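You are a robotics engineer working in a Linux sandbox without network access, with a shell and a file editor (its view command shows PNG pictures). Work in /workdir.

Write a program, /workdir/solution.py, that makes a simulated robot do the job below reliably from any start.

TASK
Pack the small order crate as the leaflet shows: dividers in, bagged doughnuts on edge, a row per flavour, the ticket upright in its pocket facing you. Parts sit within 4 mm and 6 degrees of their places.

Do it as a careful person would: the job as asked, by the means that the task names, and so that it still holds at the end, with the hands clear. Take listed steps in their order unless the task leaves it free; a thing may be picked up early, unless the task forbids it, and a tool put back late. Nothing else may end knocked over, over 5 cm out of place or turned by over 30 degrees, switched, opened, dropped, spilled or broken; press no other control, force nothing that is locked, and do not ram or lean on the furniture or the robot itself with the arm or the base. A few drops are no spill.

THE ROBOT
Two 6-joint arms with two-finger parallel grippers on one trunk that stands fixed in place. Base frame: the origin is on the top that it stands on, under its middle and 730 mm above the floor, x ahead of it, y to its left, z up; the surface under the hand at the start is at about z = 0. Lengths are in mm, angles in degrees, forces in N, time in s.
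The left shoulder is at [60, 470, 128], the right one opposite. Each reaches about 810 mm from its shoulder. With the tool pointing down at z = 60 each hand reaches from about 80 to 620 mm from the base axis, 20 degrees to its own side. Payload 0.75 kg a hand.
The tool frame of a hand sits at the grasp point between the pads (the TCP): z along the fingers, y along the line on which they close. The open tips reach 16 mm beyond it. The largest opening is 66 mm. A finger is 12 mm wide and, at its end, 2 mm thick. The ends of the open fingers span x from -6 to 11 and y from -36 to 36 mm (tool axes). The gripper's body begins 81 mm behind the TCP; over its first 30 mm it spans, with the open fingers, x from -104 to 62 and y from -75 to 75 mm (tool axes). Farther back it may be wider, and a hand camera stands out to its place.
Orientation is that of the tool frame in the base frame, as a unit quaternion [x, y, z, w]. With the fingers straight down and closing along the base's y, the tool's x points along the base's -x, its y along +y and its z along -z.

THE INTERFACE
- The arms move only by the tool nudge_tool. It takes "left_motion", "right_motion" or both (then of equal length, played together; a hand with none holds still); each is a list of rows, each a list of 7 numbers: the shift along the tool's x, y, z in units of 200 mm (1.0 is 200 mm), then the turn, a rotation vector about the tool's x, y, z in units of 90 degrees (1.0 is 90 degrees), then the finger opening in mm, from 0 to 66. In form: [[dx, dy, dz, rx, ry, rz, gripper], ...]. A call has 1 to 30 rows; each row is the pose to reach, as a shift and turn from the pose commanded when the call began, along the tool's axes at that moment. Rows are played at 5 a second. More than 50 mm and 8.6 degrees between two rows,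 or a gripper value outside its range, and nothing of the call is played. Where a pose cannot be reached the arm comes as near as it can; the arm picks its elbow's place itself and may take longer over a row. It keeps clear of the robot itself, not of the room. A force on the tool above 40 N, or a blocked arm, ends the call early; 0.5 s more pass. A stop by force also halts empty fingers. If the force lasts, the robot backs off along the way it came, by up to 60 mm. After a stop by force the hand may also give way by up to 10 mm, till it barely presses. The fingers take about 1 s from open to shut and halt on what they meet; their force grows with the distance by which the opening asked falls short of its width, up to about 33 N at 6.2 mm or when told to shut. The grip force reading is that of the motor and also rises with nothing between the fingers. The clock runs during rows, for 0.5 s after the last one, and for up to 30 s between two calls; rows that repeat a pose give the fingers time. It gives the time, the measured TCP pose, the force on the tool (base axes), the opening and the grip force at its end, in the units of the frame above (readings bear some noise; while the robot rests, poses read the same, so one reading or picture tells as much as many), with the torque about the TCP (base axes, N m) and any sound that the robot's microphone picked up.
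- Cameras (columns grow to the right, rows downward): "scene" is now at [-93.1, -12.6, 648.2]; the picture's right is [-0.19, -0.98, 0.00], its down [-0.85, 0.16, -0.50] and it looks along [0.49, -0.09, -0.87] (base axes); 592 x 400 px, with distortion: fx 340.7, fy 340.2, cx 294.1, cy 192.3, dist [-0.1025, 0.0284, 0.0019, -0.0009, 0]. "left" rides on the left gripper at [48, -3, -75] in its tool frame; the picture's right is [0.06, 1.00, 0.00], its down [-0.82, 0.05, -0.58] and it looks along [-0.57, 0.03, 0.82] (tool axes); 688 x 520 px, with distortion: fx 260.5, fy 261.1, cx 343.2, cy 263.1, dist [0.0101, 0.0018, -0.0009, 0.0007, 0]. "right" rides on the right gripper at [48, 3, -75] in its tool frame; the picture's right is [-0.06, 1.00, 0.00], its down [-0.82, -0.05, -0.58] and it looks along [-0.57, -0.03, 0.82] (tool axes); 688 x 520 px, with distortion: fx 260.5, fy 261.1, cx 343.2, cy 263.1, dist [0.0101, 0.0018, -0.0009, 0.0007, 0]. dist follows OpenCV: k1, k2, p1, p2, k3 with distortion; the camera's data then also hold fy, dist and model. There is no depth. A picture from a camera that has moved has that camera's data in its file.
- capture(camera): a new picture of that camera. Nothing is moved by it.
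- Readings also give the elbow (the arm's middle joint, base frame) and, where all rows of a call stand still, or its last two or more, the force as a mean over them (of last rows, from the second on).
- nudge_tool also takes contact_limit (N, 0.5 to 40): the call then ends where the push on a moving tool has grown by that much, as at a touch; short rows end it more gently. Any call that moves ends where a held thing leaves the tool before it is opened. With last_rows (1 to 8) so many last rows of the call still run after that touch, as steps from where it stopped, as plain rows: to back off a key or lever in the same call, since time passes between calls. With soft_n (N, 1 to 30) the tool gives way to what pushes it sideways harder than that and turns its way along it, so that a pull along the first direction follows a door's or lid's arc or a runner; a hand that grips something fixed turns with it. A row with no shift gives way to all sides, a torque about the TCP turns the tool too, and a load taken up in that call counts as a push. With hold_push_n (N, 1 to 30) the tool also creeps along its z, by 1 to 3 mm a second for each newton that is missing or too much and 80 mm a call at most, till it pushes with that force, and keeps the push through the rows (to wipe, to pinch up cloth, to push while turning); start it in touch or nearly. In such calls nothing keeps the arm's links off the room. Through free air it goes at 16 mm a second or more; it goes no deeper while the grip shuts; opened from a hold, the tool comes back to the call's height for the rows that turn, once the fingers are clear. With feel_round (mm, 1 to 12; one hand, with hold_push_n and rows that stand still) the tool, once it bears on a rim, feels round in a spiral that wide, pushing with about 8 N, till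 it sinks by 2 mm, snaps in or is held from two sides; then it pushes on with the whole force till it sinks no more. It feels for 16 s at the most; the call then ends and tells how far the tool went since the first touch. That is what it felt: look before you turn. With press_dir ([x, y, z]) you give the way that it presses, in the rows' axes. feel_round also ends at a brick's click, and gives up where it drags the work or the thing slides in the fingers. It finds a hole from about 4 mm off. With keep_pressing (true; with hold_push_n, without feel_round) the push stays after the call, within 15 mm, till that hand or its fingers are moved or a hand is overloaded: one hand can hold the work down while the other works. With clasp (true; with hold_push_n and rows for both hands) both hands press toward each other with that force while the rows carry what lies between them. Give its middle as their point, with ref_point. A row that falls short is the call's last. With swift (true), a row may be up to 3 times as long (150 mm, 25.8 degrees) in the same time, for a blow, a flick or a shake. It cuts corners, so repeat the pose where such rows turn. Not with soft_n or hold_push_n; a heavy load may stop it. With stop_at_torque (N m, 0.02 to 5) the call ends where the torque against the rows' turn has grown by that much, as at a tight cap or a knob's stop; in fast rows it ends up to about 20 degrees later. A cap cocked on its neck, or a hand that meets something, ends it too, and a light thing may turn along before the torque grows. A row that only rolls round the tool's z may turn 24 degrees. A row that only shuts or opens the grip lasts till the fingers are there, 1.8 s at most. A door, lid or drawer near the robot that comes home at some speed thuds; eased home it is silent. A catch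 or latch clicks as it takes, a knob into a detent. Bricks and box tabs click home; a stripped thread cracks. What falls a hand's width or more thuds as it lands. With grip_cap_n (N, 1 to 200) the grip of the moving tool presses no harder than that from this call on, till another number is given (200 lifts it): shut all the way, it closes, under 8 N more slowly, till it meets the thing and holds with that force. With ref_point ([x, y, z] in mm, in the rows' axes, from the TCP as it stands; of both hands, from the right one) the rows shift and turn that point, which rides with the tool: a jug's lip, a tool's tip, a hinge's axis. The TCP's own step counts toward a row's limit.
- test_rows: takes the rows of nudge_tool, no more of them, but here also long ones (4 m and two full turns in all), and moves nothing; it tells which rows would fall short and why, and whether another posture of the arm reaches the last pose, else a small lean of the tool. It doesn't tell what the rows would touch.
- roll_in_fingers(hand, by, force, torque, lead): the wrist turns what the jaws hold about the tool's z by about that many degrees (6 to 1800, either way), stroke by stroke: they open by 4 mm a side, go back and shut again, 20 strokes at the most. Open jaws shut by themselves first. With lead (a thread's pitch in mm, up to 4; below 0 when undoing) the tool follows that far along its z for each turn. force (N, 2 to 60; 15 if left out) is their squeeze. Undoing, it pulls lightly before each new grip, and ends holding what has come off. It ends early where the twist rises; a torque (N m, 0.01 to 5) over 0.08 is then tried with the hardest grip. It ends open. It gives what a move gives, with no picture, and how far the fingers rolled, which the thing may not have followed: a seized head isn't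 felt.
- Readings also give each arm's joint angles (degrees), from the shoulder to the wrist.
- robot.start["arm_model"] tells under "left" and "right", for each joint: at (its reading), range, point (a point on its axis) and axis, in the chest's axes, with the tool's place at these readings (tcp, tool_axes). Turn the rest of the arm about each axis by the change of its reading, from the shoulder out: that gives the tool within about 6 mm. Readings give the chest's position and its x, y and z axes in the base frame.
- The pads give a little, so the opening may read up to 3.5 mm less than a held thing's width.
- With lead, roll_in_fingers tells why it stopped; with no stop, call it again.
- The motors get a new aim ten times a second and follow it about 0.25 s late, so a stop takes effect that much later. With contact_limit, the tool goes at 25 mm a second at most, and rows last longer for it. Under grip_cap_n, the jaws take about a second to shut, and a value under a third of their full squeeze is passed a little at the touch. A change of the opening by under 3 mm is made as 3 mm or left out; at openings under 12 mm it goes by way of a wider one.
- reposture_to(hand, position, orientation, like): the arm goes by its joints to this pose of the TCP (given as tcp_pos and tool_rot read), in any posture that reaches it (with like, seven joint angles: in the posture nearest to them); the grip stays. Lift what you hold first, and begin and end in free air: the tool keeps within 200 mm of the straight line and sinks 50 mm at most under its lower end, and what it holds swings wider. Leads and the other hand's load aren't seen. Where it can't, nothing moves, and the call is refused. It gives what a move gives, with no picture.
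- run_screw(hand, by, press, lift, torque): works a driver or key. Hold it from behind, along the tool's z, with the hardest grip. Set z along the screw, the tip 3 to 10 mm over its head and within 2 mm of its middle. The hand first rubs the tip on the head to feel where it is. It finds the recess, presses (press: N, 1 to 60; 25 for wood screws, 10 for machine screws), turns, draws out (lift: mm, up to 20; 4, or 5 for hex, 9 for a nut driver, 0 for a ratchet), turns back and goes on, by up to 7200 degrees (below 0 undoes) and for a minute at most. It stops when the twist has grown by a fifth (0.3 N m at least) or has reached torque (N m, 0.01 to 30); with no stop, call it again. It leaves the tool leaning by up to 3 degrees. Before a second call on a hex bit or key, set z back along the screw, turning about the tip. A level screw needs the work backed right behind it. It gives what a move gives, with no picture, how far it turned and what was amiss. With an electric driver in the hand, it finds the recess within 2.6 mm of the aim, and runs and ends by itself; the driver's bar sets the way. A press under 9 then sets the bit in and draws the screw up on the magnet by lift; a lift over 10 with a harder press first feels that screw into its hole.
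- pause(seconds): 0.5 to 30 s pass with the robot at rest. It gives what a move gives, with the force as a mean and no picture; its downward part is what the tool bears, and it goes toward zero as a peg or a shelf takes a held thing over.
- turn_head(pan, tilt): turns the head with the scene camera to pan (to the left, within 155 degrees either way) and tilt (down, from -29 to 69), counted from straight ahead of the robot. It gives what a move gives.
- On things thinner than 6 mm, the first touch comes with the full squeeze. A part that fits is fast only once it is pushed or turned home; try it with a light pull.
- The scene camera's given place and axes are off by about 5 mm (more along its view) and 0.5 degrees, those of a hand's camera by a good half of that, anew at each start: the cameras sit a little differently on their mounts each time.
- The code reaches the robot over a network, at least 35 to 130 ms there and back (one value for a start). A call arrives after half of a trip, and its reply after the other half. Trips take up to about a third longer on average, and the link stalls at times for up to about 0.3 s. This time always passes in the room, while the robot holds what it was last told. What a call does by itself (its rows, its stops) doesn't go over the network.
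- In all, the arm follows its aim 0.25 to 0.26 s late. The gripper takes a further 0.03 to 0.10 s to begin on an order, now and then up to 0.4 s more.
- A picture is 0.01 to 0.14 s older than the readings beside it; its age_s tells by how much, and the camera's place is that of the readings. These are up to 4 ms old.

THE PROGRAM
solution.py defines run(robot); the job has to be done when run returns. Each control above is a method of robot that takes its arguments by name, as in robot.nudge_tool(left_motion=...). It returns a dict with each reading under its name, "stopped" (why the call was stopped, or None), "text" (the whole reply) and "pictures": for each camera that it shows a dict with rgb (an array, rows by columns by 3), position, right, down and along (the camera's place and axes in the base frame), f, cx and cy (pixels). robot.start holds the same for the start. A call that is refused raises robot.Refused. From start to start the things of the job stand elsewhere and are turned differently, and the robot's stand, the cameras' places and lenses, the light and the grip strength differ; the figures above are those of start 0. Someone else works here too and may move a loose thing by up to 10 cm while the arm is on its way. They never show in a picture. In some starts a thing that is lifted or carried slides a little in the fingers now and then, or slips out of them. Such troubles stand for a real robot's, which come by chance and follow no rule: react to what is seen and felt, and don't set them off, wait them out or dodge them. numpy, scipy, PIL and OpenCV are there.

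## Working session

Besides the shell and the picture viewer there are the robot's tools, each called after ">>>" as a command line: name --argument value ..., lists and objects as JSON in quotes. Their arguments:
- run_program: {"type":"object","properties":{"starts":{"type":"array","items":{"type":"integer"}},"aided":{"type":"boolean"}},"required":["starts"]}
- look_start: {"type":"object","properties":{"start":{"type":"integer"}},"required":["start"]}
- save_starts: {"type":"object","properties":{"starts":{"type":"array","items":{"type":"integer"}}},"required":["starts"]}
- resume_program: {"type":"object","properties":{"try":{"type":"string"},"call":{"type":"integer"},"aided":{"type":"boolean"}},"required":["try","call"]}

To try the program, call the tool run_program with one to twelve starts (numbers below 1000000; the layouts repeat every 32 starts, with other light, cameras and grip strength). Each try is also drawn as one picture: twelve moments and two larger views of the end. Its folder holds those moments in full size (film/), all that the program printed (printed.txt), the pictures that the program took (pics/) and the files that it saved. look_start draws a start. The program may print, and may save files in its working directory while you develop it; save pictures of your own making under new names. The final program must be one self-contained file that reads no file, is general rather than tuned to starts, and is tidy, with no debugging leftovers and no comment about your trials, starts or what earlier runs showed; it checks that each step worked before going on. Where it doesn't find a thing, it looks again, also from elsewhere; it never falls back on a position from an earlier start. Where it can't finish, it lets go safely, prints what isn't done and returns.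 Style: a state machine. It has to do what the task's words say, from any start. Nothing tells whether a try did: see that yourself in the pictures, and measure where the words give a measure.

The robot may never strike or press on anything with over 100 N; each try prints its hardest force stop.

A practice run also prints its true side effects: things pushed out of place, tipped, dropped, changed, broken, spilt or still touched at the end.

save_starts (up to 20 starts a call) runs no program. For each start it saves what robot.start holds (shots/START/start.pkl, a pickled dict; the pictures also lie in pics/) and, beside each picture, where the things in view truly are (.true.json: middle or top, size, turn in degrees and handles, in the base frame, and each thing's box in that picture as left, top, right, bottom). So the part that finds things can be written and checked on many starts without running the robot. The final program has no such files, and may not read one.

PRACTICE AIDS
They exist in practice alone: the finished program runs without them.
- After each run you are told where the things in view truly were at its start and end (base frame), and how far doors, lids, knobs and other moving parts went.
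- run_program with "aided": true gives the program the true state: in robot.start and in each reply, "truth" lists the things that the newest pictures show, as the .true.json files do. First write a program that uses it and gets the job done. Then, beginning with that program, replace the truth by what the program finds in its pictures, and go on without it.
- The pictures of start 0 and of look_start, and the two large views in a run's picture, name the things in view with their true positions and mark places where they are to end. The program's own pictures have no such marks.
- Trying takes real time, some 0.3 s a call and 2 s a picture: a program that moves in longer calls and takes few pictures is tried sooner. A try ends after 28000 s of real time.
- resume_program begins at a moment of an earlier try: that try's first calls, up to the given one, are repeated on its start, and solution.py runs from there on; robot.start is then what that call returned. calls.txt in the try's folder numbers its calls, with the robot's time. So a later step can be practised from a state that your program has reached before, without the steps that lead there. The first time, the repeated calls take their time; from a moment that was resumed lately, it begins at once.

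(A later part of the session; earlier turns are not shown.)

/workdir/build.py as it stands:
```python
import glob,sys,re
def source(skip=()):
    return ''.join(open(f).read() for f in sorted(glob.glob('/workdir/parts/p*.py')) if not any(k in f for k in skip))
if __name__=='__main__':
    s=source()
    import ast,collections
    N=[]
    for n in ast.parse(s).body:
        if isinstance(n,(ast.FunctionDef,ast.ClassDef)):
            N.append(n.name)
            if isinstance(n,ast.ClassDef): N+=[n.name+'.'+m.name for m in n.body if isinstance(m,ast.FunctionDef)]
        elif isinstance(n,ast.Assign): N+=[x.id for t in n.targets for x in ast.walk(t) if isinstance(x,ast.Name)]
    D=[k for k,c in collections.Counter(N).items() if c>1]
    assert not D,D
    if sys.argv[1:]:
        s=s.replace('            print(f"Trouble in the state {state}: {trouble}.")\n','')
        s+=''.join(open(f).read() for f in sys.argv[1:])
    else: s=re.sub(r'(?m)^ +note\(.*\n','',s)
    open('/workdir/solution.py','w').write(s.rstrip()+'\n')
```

```bash
cd /workdir && cat parts/p3_vision.py; grep -n "def find_crate" -A32 parts/p5_search.py; grep -n "def crate_shape" -B3 -A45 parts/p4_shapes.py
```

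```text
# ---------------------------------------------------------------------------- pictures

TABLE_TINT = np.array([-0.205, -0.095])   # log(red / green), log(blue / green) against grey
TABLE_GREEN = 105.0


class Balance:
    """One camera's colour cast and brightness, learnt from the table and the grey things."""
    BIN, REACH = 0.0125, 0.8

    def __init__(self):
        self.counts = self.greens = 0

    def correct(self, rgb):
        pixels = cv2.blur(rgb.astype(np.float32), (4, 4))[::4, ::4].reshape(-1, 3)
        pixels = pixels[(pixels.max(1) > 45) & (pixels.max(1) < 245)]
        tint = np.log((pixels[:, [0, 2]] + 8) / (pixels[:, 1:2] + 8))
        bins = dict(bins=round(2 * self.REACH / self.BIN), range=[(-self.REACH, self.REACH)] * 2)
        self.counts = self.counts + np.histogram2d(*tint.T, **bins)[0]
        self.greens = self.greens + np.histogram2d(*tint.T, weights=pixels[:, 1], **bins)[0]
        counts = cv2.GaussianBlur(self.counts, (0, 0), 1.5) + 1e-6
        offset = np.round(TABLE_TINT / self.BIN).astype(int)
        both = np.sqrt(counts) * np.sqrt(np.roll(counts, -offset, (0, 1)))
        peak = np.array(np.unravel_index(both.argmax(), both.shape))
        table = tuple(peak + offset)
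        green = cv2.GaussianBlur(self.greens, (0, 0), 1.5)[table] / counts[table]
        red, blue = np.exp(-((peak + 0.5) * self.BIN - self.REACH))
        gains = np.array([red, 1, blue]) * TABLE_GREEN / np.clip(green, 50, 160)
        return (rgb * gains).astype(np.float32)


class View:
    """A picture with its camera, and maps that tell how much each pixel looks like a material."""

    def __init__(self, camera, picture, balance):
        self.camera = camera
        axes = np.array([picture["right"], picture["down"], picture["along"]], float).T
        self.stated = frame(picture["position"], Rotation.from_matrix(axes).as_matrix())
        self.pose, self.doubt = self.stated, spread(0, 0, 0, 0, 0, 0)
        self.focal = np.array([picture["f"], picture.get("fy", picture["f"])], float)
        self.centre = np.array([picture["cx"], picture["cy"]], float)
        self.dist = np.array(picture.get("dist", [0] * 5), float)
        self.rgb = cv2.GaussianBlur(balance.correct(picture["rgb"]), (0, 0), 0.7)
        self.size = np.array(self.rgb.shape[1::-1])
        self.maps = {}

    def pixels(self, points):
        """Where points, given in the camera's axes, show in the picture."""
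        depth = np.maximum(points[..., 2], 1)
        x, y = points[..., 0] / depth, points[..., 1] / depth
        k1, k2, p1, p2, k3 = self.dist
        r = np.minimum(x * x + y * y, 4)
        radial = 1 + r * (k1 + r * (k2 + r * k3))
        return np.stack([x * radial + 2 * p1 * x * y + p2 * (r + 2 * x * x),
                         y * radial + p1 * (r + 2 * y * y) + 2 * p2 * x * y], -1) * self.focal + self.centre

    def project(self, points):
        return self.pixels(apply(inv(self.pose), points))

    def ground(self, pixels, height):
        """The points at that height which show at these pixels."""
        matrix = np.array([[self.focal[0], 0, self.centre[0]], [0, self.focal[1], self.centre[1]], [0, 0, 1]])
        flat = cv2.undistortPoints(np.asarray(pixels, float).reshape(-1, 1, 2), matrix, self.dist)[:, 0]
        rays = np.c_[flat, np.ones(len(flat))] @ self.pose[:3, :3].T
        return self.pose[:3, 3] + rays * ((height - self.pose[2, 3]) / np.minimum(rays[:, 2:], -1e-3))

    def sample(self, name, pixels, outside=0.0):
        flat = np.asarray(pixels, np.float32).reshape(-1, 2)
        flat = np.r_[flat, np.zeros((-len(flat) % 256 + 256, 2), np.float32)].reshape(-1, 256, 2)
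        values = cv2.remap(self[name], flat, None, cv2.INTER_LINEAR, borderValue=outside)
        return values.ravel()[:np.size(pixels) // 2].reshape(np.shape(pixels)[:-1])

    @cached_property
    def tints(self):
        red, green, blue = np.moveaxis(np.log(self.rgb + 8), 2, 0)
        return red - green, blue - green, self.rgb.max(2)

    def __getitem__(self, name):
        if name not in self.maps:
            self.maps[name] = np.asarray(MAPS[name](self, *self.tints), np.float32)
        return self.maps[name]


def grown(mask, pixels):
    disc = cv2.getStructuringElement(cv2.MORPH_ELLIPSE, (2 * abs(pixels) + 1,) * 2)
    return (cv2.dilate if pixels > 0 else cv2.erode)(np.asarray(mask, np.uint8), disc)


# Each map is made from the view, log(red / green), log(blue / green) and the brightest channel.
MAPS = {
    "light": lambda v, r, b, top: np.log(v.rgb.mean(2) + 15) * 4,
    "bright": lambda v, r, b, top: top / 60,
    "nothing": lambda v, r, b, top: 0 * top,
    "table": lambda v, r, b, top: ramp(r, -0.05, -0.16) * ramp(b, 0.12, 0.0) * ramp(top, 25, 40),
    "not table": lambda v, r, b, top: 1 - v["table"],
    "blue": lambda v, r, b, top: ramp(b - r, 0.3, 0.8) * ramp(r, 0, -0.15),
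    "warm": lambda v, r, b, top: ramp(r - b, 0.1, 0.7) * ramp(top, 25, 40),
    "bun": lambda v, r, b, top: ramp(b, -0.15, -0.45) * ramp(r, -0.05, 0.05) * ramp(r, 0.42, 0.28) * ramp(top, 45, 70),
    "strawberry": lambda v, r, b, top: ramp(r, 0.5, 1.0) * ramp(b, 0.45, 0.25),
    "chocolate": lambda v, r, b, top: (ramp(r + b / 2, 0.03, 0.22) * ramp(r, 0.8, 0.6) * ramp(b, 0.2, 0.05)
                                       * ramp(top, 135, 105) * ramp(top, 18, 30)),
    "pineapple": lambda v, r, b, top: ramp(b, -0.75, -1.5) * ramp(r, 0.45, 0.3),
    "blueberry": lambda v, r, b, top: ramp(b, 0.2, 0.55) * ramp(r, 0, 0.25),
    "dough": lambda v, r, b, top: v["bun"] * (1 - v["pineapple"]),
    "wood": lambda v, r, b, top: ramp(r, 0.1, 0.28) * ramp(r, 0.8, 0.65) * ramp(b, -0.1, -0.28) * ramp(b, -1.0, -0.8),
    "paper": lambda v, r, b, top: np.log(v.rgb.min(2) + 15) * 3,
    "coloured": lambda v, r, b, top: ramp(np.hypot(r, b), 0.3, 0.5),
    "robot": lambda v, r, b, top: grown(grown((top < 48) & (np.hypot(r, b) < 0.25), -3), 6),
    "hand": lambda v, r, b, top: v["robot"],
    "not crate": lambda v, r, b, top: np.maximum(v["hand"], grown(v["coloured"] > 0.5, 2)),
}

# ---------------------------------------------------------------------------- fitting shapes to pictures

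# Points on edges of a shape, the edges' directions, the directions in which `feature` is higher
# (zero: either way) and the map that tells where they may be hidden.
Edges = namedtuple("Edges", "points along inward feature cover")
Fit = namedtuple("Fit", "pose doubt score share")


def lines(segments, feature, cover="robot", spacing=5.0):
    """Edges from (start, end, inward) triples."""
    start, end, inward = np.moveaxis(np.asarray(segments, float).reshape(-1, 3, 3), 1, 0)
    counts = np.maximum(1, np.round(norm(end - start, axis=1) / spacing)).astype(int)
    which = np.repeat(np.arange(len(counts)), counts)
    share = (np.arange(len(which)) - (np.cumsum(counts) - counts)[which] + 0.5) / counts[which]
    return Edges(start[which] + share[:, None] * (end - start)[which], unit(end - start)[which], inward[which], feature, cover)


def outline(corners, eye, feature, spacing=5.0, cover="robot"):
    """The silhouette of the convex body with these corners."""
    middle = corners.mean(0)
    ahead = unit(middle - eye)
    right = unit(np.cross(ahead, [0.3, 0.9, 0.1]))
    sight = (corners - eye) @ np.array([right, np.cross(ahead, right), ahead]).T
    hull = cv2.convexHull((1000 * sight[:, :2] / np.maximum(sight[:, 2:], 1)).astype(np.float32), returnPoints=False)
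    start = corners[hull[:, 0]]
    end = np.roll(start, 1, 0)
    shortening = np.maximum(norm(np.cross(unit(end - start), unit(start + end - 2 * eye)), axis=1), 0.01)
    return lines(np.stack([start, end, unit(middle - (start + end) / 2)], 1), feature, cover, spacing / shortening)


def only(edges, keep):
    return Edges(*(part[keep] for part in edges[:3]), *edges[3:])


def placed(shape, pose):
    """A shape in the axes in which its pose is given."""
    axes = pose[:3, :3].T
    return lambda eye: [Edges(apply(pose, edges.points), edges.along @ axes, edges.inward @ axes, *edges[3:])
                        for edges in shape(apply(inv(pose), eye))]


def find_edges(view, edges, pose, reach):
    """Seeks each edge within `reach` pixels across its expected place.

    Gives, for the points in sight, the offsets found, the edges' strengths (0 to 1), how the
    expected places depend on the pose, and those points' edges.
    """
    points = apply(pose, edges.points)
    at = view.pixels(points)
    seen = (points[:, 2] > 15) & (view.sample(edges.cover, at, 1) < 0.5) & (abs(at - view.size / 2) < view.size / 2 - 4).all(1)
    edges, points, at = only(edges, seen), points[seen], at[seen]
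    across = unit(view.pixels(points + edges.along @ pose[:3, :3].T) - at)[:, ::-1] * [-1, 1]
    side = np.sign(((view.pixels(points + edges.inward @ pose[:3, :3].T) - at) * across).sum(1))[:, None]
    steps = np.arange(-reach - 1, reach + 1.1, 0.5)
    comb = at[:, None] + steps[:, None] * across[:, None]
    profile, hidden = view.sample(edges.feature, comb), view.sample(edges.cover, comb, 1) > 0
    slope = profile[:, 4:] - profile[:, :-4]
    slope = np.where(side == 0, abs(slope), slope * side) * ~(hidden[:, 4:] | hidden[:, :-4])
    steps = steps[2:-2]
    best = (np.minimum(slope, 0.7) + 0.1 * slope - 0.25 * abs(steps) / reach).argmax(1).clip(1, len(steps) - 2)
    before, peak, after = (slope[np.arange(len(best)), best + k] for k in (-1, 0, 1))
    offset = steps[best] + 0.5 * np.clip(0.5 * (before - after) / np.minimum(before - 2 * peak + after, -1e-6), -1, 1)
    gain = across * view.focal / points[:, 2:]
    pull = np.c_[gain, -(gain * points[:, :2]).sum(1) / points[:, 2]] @ pose[:3, :3]
    return offset, ramp(peak, 0.1, 0.4), np.c_[pull, np.cross(edges.points, pull) * RAD], edges


def tailored(view, shape, pose):
    """The edges of a shape that show clearly at this pose (in the camera's axes), moved to where they show."""
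    clear = []
    for edges in shape(inv(pose)[:3, 3]):
        offset, strength, slopes, edges = find_edges(view, edges, pose, 8)
        way = slopes[:, :3] / norm(slopes[:, :3], axis=1, keepdims=True) ** 2
        clear.append(only(edges._replace(points=edges.points + offset[:, None] * way), strength > 0.6))
    return lambda eye: clear


def track(sights, shape, pose, guess, weight, reaches):
    """Pulls a pose onto the edges, held to `guess` with `weight`.

    A sight is a view with the matrix that takes the pose into its camera's axes.
    """
    for reach in reaches:
        found = [find_edges(view, edges, seen @ pose, reach)[:3] for view, seen in sights for edges in shape(inv(seen @ pose)[:3, 3])]
        offset, strength, slopes = (np.concatenate(part) for part in zip(*found))
        drift, step = between(guess, pose), np.zeros(6)
        for _ in range(4):
            miss = offset - slopes @ step
            trust = strength / (1 + (miss / (0.3 * reach)) ** 2) ** 2 / (1 + 0.6 * reach) ** 2
            known = slopes.T @ (slopes * trust[:, None]) + weight
            step = np.linalg.solve(known, slopes.T @ (trust * offset) - weight @ drift)
        pose = pose @ moved(step)
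    match = strength * np.exp(-(miss / (0.5 * reach)) ** 2)
    score = (match - 0.25).sum() - 0.5 * (drift + step) @ weight @ (drift + step)
    return Fit(pose, inv(known), score, match.sum() / max(len(match), 10))


def fit(view, shape, guess, doubt, rough=None, rounds=2):
    """The best pose, in the camera's axes, of a shape that is expected at `guess` with `doubt`.

    A shape is a function from the eye's place, in the shape's axes, to a list of Edges.
    Rounds of random starts are drawn in turn from the doubt and from near the best pose so far;
    then that pose is slid along its length, which only its ends tell.
    """
    sights, weight, random = [(view, np.eye(4))], inv(doubt), np.random.default_rng(0)
    slopes = np.concatenate([find_edges(view, edges, guess, 2)[2] for edges in shape(inv(guess)[:3, 3])])
    blur = np.sqrt(((slopes @ doubt) * slopes).sum() / max(len(slopes), 1))
    reaches = [reach for reach in (24, 14, 8, 5, 3) if reach <= max(2 * blur, 5)]
    fine = (7, 5, 3, 2, 2) if blur > 3 else (3, 2, 2)
    best = track(sights, shape, guess, guess, weight, (*reaches[:-2], *fine))

    def best_of(poses):
        return max([best] + [track(sights, shape, pose, guess, weight, fine) for pose in poses], key=lambda f: f.score)

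    for k in range(rounds):
        centre, scale = (best.pose, 0.3) if k % 3 else (guess, 1)
        starts = [track(sights, rough or shape, centre @ moved(change), guess, weight, reaches)
                  for change in random.multivariate_normal(np.zeros(6), doubt * scale, 10)]
        best = best_of(start.pose for start in sorted(starts, key=lambda start: -start.score)[:3])
    span = 2.5 * np.sqrt(doubt[0, 0])
    slides = np.linspace(-span, span, max(10, int(span / 2)) * (rounds > 0))
    return best_of(best.pose @ shift(x=slide) for slide in slides)


def locate(view, shape, guess, doubt, rough=None, rounds=2):
    """Like `fit`, but with both poses in the base frame and the camera's own doubt added."""
    guess = inv(view.pose) @ guess
    lever = carry(inv(guess))
    found = fit(view, shape, guess, doubt + lever @ view.doubt @ lever.T, rough, rounds)
    return found._replace(pose=view.pose @ found.pose)


def on_table(sigma, sigma_yaw, sigma_height=0.5, along=1):
    """The doubt, in level axes, about a thing whose tilt is known; it is `along` times as great along its length."""
    return spread(along * sigma, sigma, sigma_height, 0.3, 0.3, sigma_yaw)


62:def find_crate(view):
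63-    fits = [locate(view, crate_outline, seed, on_table(12, 5)) for seed in rectangles(view, 130, 102, 45, 8)]
64-    best = max(fits, key=lambda f: f.score)
65-    return upright(best.pose, 0) if best.score > 25 else None
66-
67-
68-def shown(view, name, pose, centre, half):
69-    """How much of a box-shaped spot of a thing shows as that material."""
70-    spots = np.array(list(product(np.linspace(-1, 1, 4), repeat=3))) * half + centre
71-    return view.sample(name, view.project(apply(pose, spots))).mean()
72-
73-
74-def recognise(view, look, guess, doubt, rounds):
75-    """A fit of a thing of known height and tilt, scored from 0 to 1 by its edges and its colours together."""
76-    level = carry(turn(2, -yaw_of(guess)) @ frame(axes=guess[:3, :3]))
77-    found = locate(view, look.shape, guess, level.T @ doubt @ level, rounds=rounds)
78-    return found._replace(pose=levelled(found.pose, guess), score=found.share * look.likeness(view, found.pose))
79-
80-
81-def search(view, look, seeds, doubt, least, apart):
82-    """The fits, best first, that score over `least`."""
83-    fits = [found for found in distinct([recognise(view, look, seed, doubt, 0) for seed in seeds], apart) if found.score > least / 3]
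84-    fits += [recognise(view, look, found.pose, doubt, 2) for found in fits[:5]]
85-    return [found for found in distinct(fits, apart) if found.score > least]
86-
87-
88-def seeds_at(middles, height, step):
89-    return [standing(x, y, height, yaw) for x, y, _ in middles for yaw in range(0, 180, step)]
90-
91-
92-def tray_likeness(view, pose):
93-    around = sorted(shown(view, "table", pose, 115 * way, 70 * abs(way[[1, 0, 2]]) + 5 * abs(way)) for way in (X, -X, Y, -Y))
94-    return (1 - shown(view, "table", pose, 10 * Z, (75, 85, 0))) * ramp(around[1], 0.05, 0.3)
54-    return [CRATE_RIM, only(CRATE_FEET, facing)]
55-
56-
57:def crate_shape(eye):
58-    points = CRATE_DETAIL.points
59-    sight = unit(eye - points)
60-    facing = (np.einsum("nij,nj->ni", CRATE_FACES, sight) > [0.2, 0.02]).all(1)
61-    at_rim = points[:, :2] + sight[:, :2] * ((CRATE[2] - points[:, 2:]) / np.maximum(sight[:, 2:], 0.01))
62-    inside = (abs(points[:, :2]) < CRATE[:2] - 1).all(1)
63-    return crate_outline(eye) + [only(CRATE_DETAIL, facing & (~inside | (abs(at_rim) < CRATE[:2] - WALL).all(1)))]
64-
65-
66-# The tip, the inner and the outer edge of a finger as its camera sees them; y counts from the pad.
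67-FINGER = np.array([[(10.3, -0.1, 16.55), (4.9, -0.05, 16.85), -Y],
68-                   [(-3.0, 0.42, 11.6), (-24.44, 6.44, -46.8), -Y],
69-                   [(9.44, 3.2, 13.24), (18.61, 24.07, -33.41), Y]])
70-
71-
72-def finger_shape(opening):
73-    finger = FINGER + np.array([1, 1, 0])[:, None] * Y * opening / 2
74-    edges = lines(np.r_[finger, finger * [1, -1, 1]], "bright", "nothing", 2.0)
75-    return lambda eye: [edges]
76-
77-
78-# A part's origin is its middle; x runs along it, y through its faces and z up.
79-FLAVOURS = ("strawberry", "chocolate", "pineapple", "blueberry")
80-DOUGHNUT = box(36, 20.5, -36, 36)
81-DOUGHNUT_PIECES = [box(36, 20.5, -22, 22), box(36, 11, -36, 36)]    # the bag narrows toward its top and its foot
82-BUN = np.array([(radius * np.cos(angle), side * y, radius * np.sin(angle))
83-                for radius, y in ((34.0, 4), (31.5, 11), (25, 16), (15, 18.5)) for side in (-1, 1)
84-                for angle in np.arange(0, 360, 10) * RAD])
85-BAND_HALF_WIDTH = 10.5
86-BAND_WING = np.array([(0, 20.0, 20.0), (0, 19.0, 25.0), (0, 16.5, 30.7), (0, 12.0, 35.0)])
87-BAND_FOLD = np.r_[BAND_WING, BAND_WING[::-1] * [1, -1, 1]]
88-BAND_NORMALS = unit(np.cross(X, BAND_FOLD[:-1] - BAND_FOLD[1:]))
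89-# Points of the surface with their normals.
90-BAND_SKIN = np.array([(point + x * X, normal) for x in (-6, 0, 6) for point, normal in zip((BAND_FOLD[1:] + BAND_FOLD[:-1]) / 2, BAND_NORMALS)])
91-BUN_SKIN = np.array([(point, unit(point * [1, 3, 1])) for point in BUN[::4] if abs(point[0]) > BAND_HALF_WIDTH + 4 or point[2] < 12])
92-
93-
94-def doughnut_shape(flavour):
95-    """The bun's silhouette and the edges of the band that is folded over its top."""
96-    fold, normals, wing = BAND_FOLD, BAND_NORMALS, X * BAND_HALF_WIDTH
97-    sides = np.array([[(a + k * wing, b + k * wing, -k * X) for k in (-1, 1)] for a, b in zip(fold, fold[1:])])
98-    folds = np.array([(point - wing, point + wing, inward) for point, inward in zip(fold[1:], -normals[1:] - normals[:-1])])
99-
100-    def shape(eye):
101-        facing = (unit(eye - fold[1:]) * normals).sum(1) > 0.05
102-        bun = outline(BUN, eye, "warm", 3.5)
```

```bash
cd /workdir && cat parts/p7_arm.py; cat x_dev.py x_crate.py; sed -n 1,60p t_n.py
```

```text
# ---------------------------------------------------------------------------- moving an arm

class Trouble(Exception):
    """A step did not go as it should."""


class Stopped(Trouble):
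    """A move ended early."""


class Slipped(Stopped):
    """A move ended because the held thing left the fingers."""


class Arm:
    """Moves one arm through joint angles, with commands that lead by what the soft joints lag."""
    ROW = np.array([200.0, 200, 200, 90, 90, 90])

    def __init__(self, robot, side, calibration):
        self.robot, self.side, self.calibration = robot, side, calibration
        self.reply, self.command, self.guessing = robot.start, None, False
        self.opening = float(np.clip(self.width, 0, 66))
        self.goal = self.joints
        self.heading = np.zeros(6, int)
        self.farthest = self.goal
        self.trim = np.zeros((3, 6))

    @property
    def joints(self):
        return joints_at(self.side, reading_of(self.reply, self.side))

    @property
    def tool(self):
        return self.calibration.tool(self.side, self.joints)

    @property
    def width(self):
        return self.reply[f"{self.side}_grip_width"]

    @property
    def posture(self):
        """The joint angles from which the next move starts."""
        return self.joints if self.command is None else self.goal

    def lag(self, joints, heading):
        """How far the joints come to rest from their command, by the way in which they last moved."""
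        shoulder, *others = links(self.side, joints)
        radii = [(link[:2, 3] - shoulder[:2, 3]) @ (shoulder[1, 1], -shoulder[0, 1]) for link in others]
        lever = np.dot(radii, (0.5, 0.6, 0.4)) / 500
        up = np.array([-0.17, -0.8 + 0.95 * lever, -0.05, -0.22, -0.2, -0.27]) + self.trim[1]
        down = np.array([0.22, 0.65 + 1.6 * lever, 0.85, 0.22, 0.35, 0.27]) + self.trim[-1]
        return (up + down) / 2 + heading * (up - down) / 2

    def take_command(self):
        """Makes the commanded pose known, which it is not at first or after a stop; close to the robot it is guessed."""
        self.goal = self.farthest = self.joints
        self.heading[:] = 0
        self.command = tool_at(self.side, self.goal - self.lag(self.goal, 0))
        try:
            self.reply = self.robot.reposture_to(hand=self.side, position=self.command[:3, 3].tolist(),
                                                 orientation=Rotation.from_matrix(self.command[:3, :3]).as_quat().tolist(),
                                                 like=list(self.reply[f"{self.side}_joint angles"]))
            self.guessing = False
        except self.robot.Refused:
            self.command, self.guessing = tool_at(self.side, self.goal), True

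    def rows(self, poses):
        return [[*(between(self.command, pose) / self.ROW).tolist(), self.opening] for pose in poses]

    def send(self, poses, **options):
        """Plays commanded poses, in as many rows and calls as they need."""
        steps = []
        for start, end in zip([self.command] + poses, poses):
            change = between(start, end)
            count = int(max(norm(change[:3]) / 48, norm(change[3:]) / 8.3)) + 1
            steps += [start @ moved(change * (k + 1) / count) for k in range(count)]
        for first in range(0, len(steps), 30):
            batch = steps[first:first + 30]
            rows, self.command = self.rows(batch), None
            self.play(rows, **options)
            self.command = batch[-1]

    def play(self, rows, **options):
        self.reply = self.robot.nudge_tool(**{f"{self.side}_motion": rows}, **options)
        reasons = [f"{key}: {value}" for key, value in self.reply.items() if value and (key == "stopped" or "reach" in key or "short" in key)]
        if reasons:
            text = f"the {self.side} arm was stopped ({'; '.join(reasons)})"
            raise Slipped(text) if "held thing" in text else Stopped(text)

    def lead(self, path):
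        """The commanded poses for these joint angles, and how far each joint runs one way at their end."""
        if self.command is None:
            self.take_command()
        poses, runs = [], np.zeros(6)
        for joints in np.clip(path, JOINT_LOW, JOINT_HIGH):
            onward = (joints - self.farthest) * self.heading > 0
            turning = ~onward & (abs(joints - self.farthest) > 0.06)
            self.heading = np.where(turning, np.sign(joints - self.farthest), self.heading).astype(int)
            self.farthest = np.where(onward | turning, joints, self.farthest)
            runs = np.where(turning, 0, runs) + abs(joints - self.goal)
            self.goal = joints
            poses.append(tool_at(self.side, joints - self.lag(joints, self.heading * (runs > 0.06))))
        return poses, runs

    def follow(self, path, free=True, **options):
        """Goes through these joint angles; in `free` air the miss at the end corrects the lag."""
        poses, runs = self.lead(path)
        self.send(poses, **options)
        if free:
            self.trim[self.heading, np.arange(6)] += 0.3 * np.clip(self.joints - self.goal, -0.5, 0.5) * (runs > 0.5)

    def travel(self, postures, pace=1.0):
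        """Goes through postures with a soft start and end."""
        if self.command is None or self.guessing:
            self.take_command()
        postures = np.array([self.goal, *postures])
        lengths = np.r_[0, np.cumsum([np.linalg.norm((b - a) / [3.5, 4, 5, 8, 6, 7]) + 1e-6 for a, b in zip(postures, postures[1:])])]
        count = int(lengths[-1] / pace) + 5
        speeds = np.minimum(1, np.minimum(np.arange(1, count + 1) / 3, (np.arange(count, 0, -1) / 4) ** 2))
        marks = np.cumsum(speeds) / speeds.sum() * lengths[-1]
        self.follow(np.array([np.interp(marks, lengths, angles) for angles in postures.T]).T)

    def glide(self, tool, pace=6.0, **options):
        """Goes in a straight line, `pace` mm to the row."""
        if self.command is None:
            self.take_command()
        start = self.calibration.tool(self.side, self.goal)
        change = between(start, tool)
        count = int(max(norm(change[:3]), 4 * norm(change[3:])) / pace) + 1
        shares = np.r_[np.arange(1, count), count - 0.35, count] / count
        self.follow([self.calibration.joints(self.side, start @ moved(change * share)) for share in shares], **options)

    def settle(self, tool, rise=14.0):
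        """Comes down onto a pose with every joint moving as it will in going on down."""
        goal = self.calibration.joints(self.side, tool)
        down = goal - self.calibration.joints(self.side, shift(z=rise) @ tool)
        way = np.where(down < -0.05, -1, 1) * np.maximum(abs(down), 0.7)
        self.travel([goal - way], 0.5)
        self.follow([goal - way * share for share in (0.75, 0.5, 0.25, 0.08, 0)])

    def lower(self, tool, slack):
        """Goes down to a pose, pressing lightly if need be; tells whether it came within `slack` of it."""
        for press in (1, 5, 9):
            try:
                self.glide(shift(z=-press) @ tool, 4, free=False, contact_limit=12)
            except Stopped as stop:
                if isinstance(stop, Slipped):
                    return False
            if self.tool[2, 3] - tool[2, 3] < slack:
                return True
        return False

    def stroke(self, way, push, narrowing=0):
        """Presses down on what is under the fingers and goes this way along the table; half way, the fingers narrow."""
        start, still = self.calibration.tool(self.side, self.goal), self.rows([self.command] * 8)
        shares = np.r_[np.zeros(6), np.linspace(0, 0.5, 9), np.linspace(0.5, 1, 9), np.ones(6)]
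        poses = self.lead([self.calibration.joints(self.side, frame(way * share) @ start) for share in shares])[0]
        rows = self.rows(poses[:15])
        self.opening -= narrowing
        rows, down, self.command = rows + self.rows(poses[15:]), -self.command[2, :3], None
        with suppress(Stopped):
            for batch in (still, rows):
                self.play(batch, hold_push_n=push, press_dir=down.tolist(), grip_cap_n=6)

    def allows(self, tools):
        """Whether these poses are within the joints' ranges and the robot itself would go through them."""
        path = [self.calibration.joints(self.side, tool) for tool in tools]
        if not all(within_limits(joints) for joints in path):
            return False
        rows = self.rows([tool_at(self.side, joints - self.lag(joints, 0)) for joints in path])
        return not any("short" in key for key in self.robot.test_rows(**{f"{self.side}_motion": rows}))

    def rest(self):
        """Stops pushing on whatever the hand touches."""
        if self.command is None:
            self.take_command()
        self.goal = self.farthest = self.joints
        self.heading[:] = 0
        self.follow([self.goal], free=False)

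    def pause(self, seconds):
        self.reply = self.robot.pause(seconds=seconds)

    def grip(self, opening, force=200):
        if self.command is None:
            self.take_command()
        self.opening = float(opening)
        self.send([self.command] * 2, grip_cap_n=force)
        return self.width


# ---- development harness: logs against the truth when it is there
import pickle, time, traceback
np.set_printoptions(precision=1, suppress=True, linewidth=200)
LOG = []
class Spy:
    def __init__(s, robot): s._r, s.start, s.Refused, s.n, s.pics, s.truth, s.t = robot, robot.start, robot.Refused, 0, 0, robot.start.get("truth"), 0
    def __getattr__(s, name):
        def call(**kw):
            r = getattr(s._r, name)(**kw); s.n += 1
            s.truth = r.get("truth", s.truth); s.t = r.get("time_s", s.t)
            odd = {k: v for k, v in r.items() if v and k not in s.start and k not in ("truth", "pictures", "text") and "allow a turn" not in k and "mean force" not in k and "so far" not in k}
            if odd: say("  reply", name, odd)
            LOG.append(("call", s.n, name, {k: v for k, v in kw.items() if "motion" not in k}, {k: v for k, v in r.items() if k not in ("pictures", "text")}))
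            return r
        return call
LINES = []
def say(*a): LINES.append(" ".join(str(x) for x in a))
def true_pose(t):
    n = t["name"]
    if "order crate" in n: return standing(*t["centre"][:2], 0, t["yaw"]) @ shift(y=-3.5)
    return standing(*t["centre"], t["yaw"] + 90 * n.endswith("divider"))
def versus(job, name, pose):
    T = [t for t in job.robot.truth or [] if name + " doughnut" in t["name"] or t["name"].endswith(name)]
    if not T: return ""
    t = min(T, key=lambda t: norm(true_pose(t)[:3, 3] - pose[:3, 3])); P = true_pose(t)
    if abs(wrap(yaw_of(P) - yaw_of(pose))) > 90: P = P @ HALF_TURN
    return "true-err %s tilt %s" % (between(P, pose)[[0, 1, 2, 5]], t["tilt"])
def rel(job, name, pose, crate):
    T = [t for t in job.robot.truth or [] if "order crate" in t["name"]]
    return versus(job, name, true_pose(T[0]) @ (HALF_TURN if abs(wrap(T[0]["yaw"] - yaw_of(crate))) > 90 else SAME) @ inv(crate) @ pose) if T else ""
def lying(job, name, pose):
    T = [t for t in job.robot.truth or [] if name + " doughnut" in t["name"]]
    if not T: return ""
    t = min(T, key=lambda t: norm(t["centre"] - pose[:3, 3])); return "TRUE %s tilt %s yaw %s" % (np.array(t["centre"]), t["tilt"], t["yaw"])
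def note(job, what, view, value, guess=None, *more):
    tag = "[%d] %s" % (job.robot.n, what)
    if view is not None: LOG.append((what, job.robot.n, view.camera, view.pose, view.doubt, value and tuple(value), guess, more[0].kind.name if what == "check" else job.plan.part and job.plan.part.kind.name))
    if what == "fingers": say(tag, "%.2f" % value.share)
    elif what == "crate": say(tag, view.camera, "%.2f" % value.share, between(guess, value.pose))
    elif what == "part": say(tag, "%.2f" % value.share, "score %.2f" % value.score, between(guess, value.pose), versus(job, job.plan.part.kind.name, value.pose))
    elif what == "held": say(tag, "%.2f" % value.share, between(guess, value.pose)[[0, 2, 4]], "slid %+.1f" % (more[1].score - more[0].score), between(guess, more[1].pose)[[0, 2, 4]], rel(job, job.plan.part.kind.name, job.arm.tool @ inv(job.grip), job.crate.pose))
    elif what == "check": say(tag, more[0].name, "%.2f score %.2f" % (value.share, value.score), between(guess, value.pose)[[0, 1, 5]], rel(job, more[0].kind.name, guess, job.crate.pose))
    elif what == "plan":
        if value.side: T = value.hold.tool; say(tag, value.part.kind.name, value.part.pose[:2, 3], value.side, "lean %.0f" % np.degrees(np.arctan2(-T[2, 0], -T[2, 2])), value.hold.square, value.hold.state, "rest %d" % value.hold.rest[2, 2], "cost %.1f" % value.cost, value.place.name if value.place else value.goal[:2, 3], versus(job, value.part.kind.name, value.part.pose))
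    elif what in ("entered", "seated"): say(tag, value, change_of(inv(job.seat) @ job.arm.tool @ inv(job.grip)), "w", job.arm.width)
    elif what == "reference": pass
    elif what == "shown": LOG.append(("shown2", job.robot.n, "scene", view.pose, view.doubt, None, more[0], job.grip)); say(tag, "%.2f" % value.share, between(guess, value.pose)[[0, 2, 4]], "was", rel(job, "ticket", guess, job.crate.pose), "now", rel(job, "ticket", value.pose, job.crate.pose))
    elif what == "examine":
        views, flavour, near, known, f = value
        LOG.append(("examine", job.robot.n, [(v.pose, v.doubt) for v in views], flavour, near, known, tuple(f)))
        say(tag, flavour, near[:2], "score %.2f share %.2f" % (f.score, f.share), f.pose is not None and (f.pose[:3, 3], f.pose[2, :3] * 100, lying(job, flavour, f.pose)))
    elif what == "scoop": say(tag, value)
    elif what == "map": say(tag, "suspects", [s[:2] for s in job.suspects], "trays", [t[:2, 3] for t in job.trays], *("\n      %s %s %s" % (p.kind.name, p.pose[:2, 3], versus(job, p.kind.name, p.pose)) for p in job.parts))
    elif what == "carried": say(tag, versus(job, job.plan.part.kind.name, job.arm.tool @ inv(job.grip)))
    elif what == "TROUBLE":
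        say(tag, value); print(tag, value[:100]); job.total = getattr(job, "total", 0) + 1
        if job.total > 24 or job.troubles > 5: raise SystemError("dev limit")
    else: say(tag, value)
def verdict(truth):
    C = [true_pose(t) for t in truth if "order crate" in t["name"]]
    if not C: return "no crate"
    out = []
    for place in PLACES:
        T = [t for t in truth if place.kind.name + " doughnut" in t["name"] or t["name"].endswith(place.kind.name)]
        if not T: out.append("-"); continue
        t = min(T, key=lambda t: gap(true_pose(t), C[0] @ place.pose)); d = inv(C[0] @ place.pose) @ true_pose(t)
        out.append("%.1f/%.0f" % (norm(d[:3, 3]), max(abs(wrap(yaw_of(d), 360 if place.kind.name == "ticket" else 180)), t["tilt"])))
    return " ".join(out)
_run = run
def run(robot):
    t0 = time.process_time(); spy = Spy(robot)
    try: _run(spy)
    except Exception: say(traceback.format_exc()[-700:]); print(traceback.format_exc()[-(40 if "dev limit" in traceback.format_exc() else 400):])
    open("notes.txt", "w").write("\n".join(LINES) + "\n"); pickle.dump(LOG, open("log.pkl", "wb"))
    if spy.truth: print(verdict(spy.truth))
    print("cpu %.0f" % (time.process_time() - t0))
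# ---- fault injection: the crate is put on a tray's rim or let go in the air; the run ends after the dividers
RND = np.random.default_rng(int(time.time() * 1000) % 100000)
_set_down, _check = Job.set_down, Job.check
def set_down(job):
    if job.plan.part is job.crate and not getattr(job, "done_once", False):
        job.done_once = True
        goal = job.plan.goal
        tray = min(job.trays, key=lambda t: gap(t, goal))
        side = np.sign(tray[1, 3] - goal[1, 3]); over = RND.uniform(6, 25)
        goal = shift(x=(tray[0, 3] - goal[0, 3]) * 0.3, y=tray[1, 3] - side * (86 + 125 - over) - goal[1, 3]) @ goal
        job.plan = job.plan._replace(goal=goal); say("INJECT rim", over)
        r = _set_down(job)
        say("true crate", [(t["centre"], t["tilt"], t["yaw"]) for t in job.robot.truth if "order crate" in t["name"]])
        return r
    return _set_down(job)
def check(job):
    r = _check(job)
    return "report" if len(job.packed) == 2 else r
Job.set_down, Job.check = set_down, check
from dev import *
import sys
class Run:
    def __init__(s,run):
        s.dir=glob.glob(f'runs/{run}*')[0];s.L=pickle.load(open(s.dir+'/log.pkl','rb'))
        fs=[f for f in sorted(glob.glob(s.dir+'/pics/*.png'),key=lambda f:int(os.path.basename(f).split('_')[0])) if not os.path.basename(f).startswith('000')]
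        caps=[(l[1],l[3]['camera']) for l in s.L if l[0]=='call' and l[2]=='capture']
        s.files={};k=0
        for n,c in caps:
            while k<len(fs) and c not in os.path.basename(fs[k]): k+=1
            if k<len(fs): s.files[n]=(c,fs[k]);k+=1
        s.bal={}
    def view(s,n):
        c,f=s.files[n]
        if c not in s.bal:
            s.bal[c]=Balance()
            for cc,ff in [x for x in s.files.values() if x[0]==c][:8]: s.bal[c].correct(pic(ff)['rgb'])
        v=View(c,pic(f),s.bal[c])
        for l in s.L:
            if l[0]!='call' and l[1]==n: v.pose,v.doubt=l[3],l[4]
        return v
    def notes(s,n=None,what=None): return [l for l in s.L if l[0]!='call' and (n is None or l[1]==n) and (what is None or l[0]==what)]
    def overlay(s,n,sc=1):
        v=s.view(n);im=canvas(v,sc)
        for l in s.notes(n):
            if not l[5]: continue
            P=l[5][0]
            if l[0]=='crate': dots(im,v,crate_shape,P,sc,(255,0,255))
            elif l[0]=='held': dots(im,v,KINDS[l[7]].held_shape,P,sc,(0,255,255))
            elif l[0] in('part','check'): dots(im,v,(KINDS[l[7]].loose_look if l[0]=='part' else KINDS[l[7]].packed_look).shape,inv(v.pose)@P,sc,(255,0,0))
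        cv2.putText(im,str(n),(5,20),0,.7,(0,255,255),2)
        return im
    def truth(s,n): 
        T=None
        for l in s.L:
            if l[0]=='call' and l[1]<=n: T=l[4].get('truth',T)
        return T
    def reply(s,n): return [l for l in s.L if l[0]=='call' and l[1]==n][0][4]
def true_pose(t):
    n = t["name"]
    if "order crate" in n: return standing(*t["centre"][:2], 0, t["yaw"]) @ shift(y=-3.5)
    return standing(*t["centre"], t["yaw"] + 90 * n.endswith("divider"))
if __name__=='__main__':
    R=Run(sys.argv[1]);sc=float(os.environ.get('SC',1))
    grid([R.overlay(int(n),sc) for n in sys.argv[2:]],int(os.environ.get('C',2)))
```

```bash
cd /workdir && python build.py && python -m pyflakes solution.py 2>&1 | head; python -c "import ast;ast.parse(open('solution.py').read())"; grep -n "note\|truth\|open(" solution.py | head; wc solution.py
```

```text
python3.13: No module named pyflakes
  2276  14364 116146 solution.py
```

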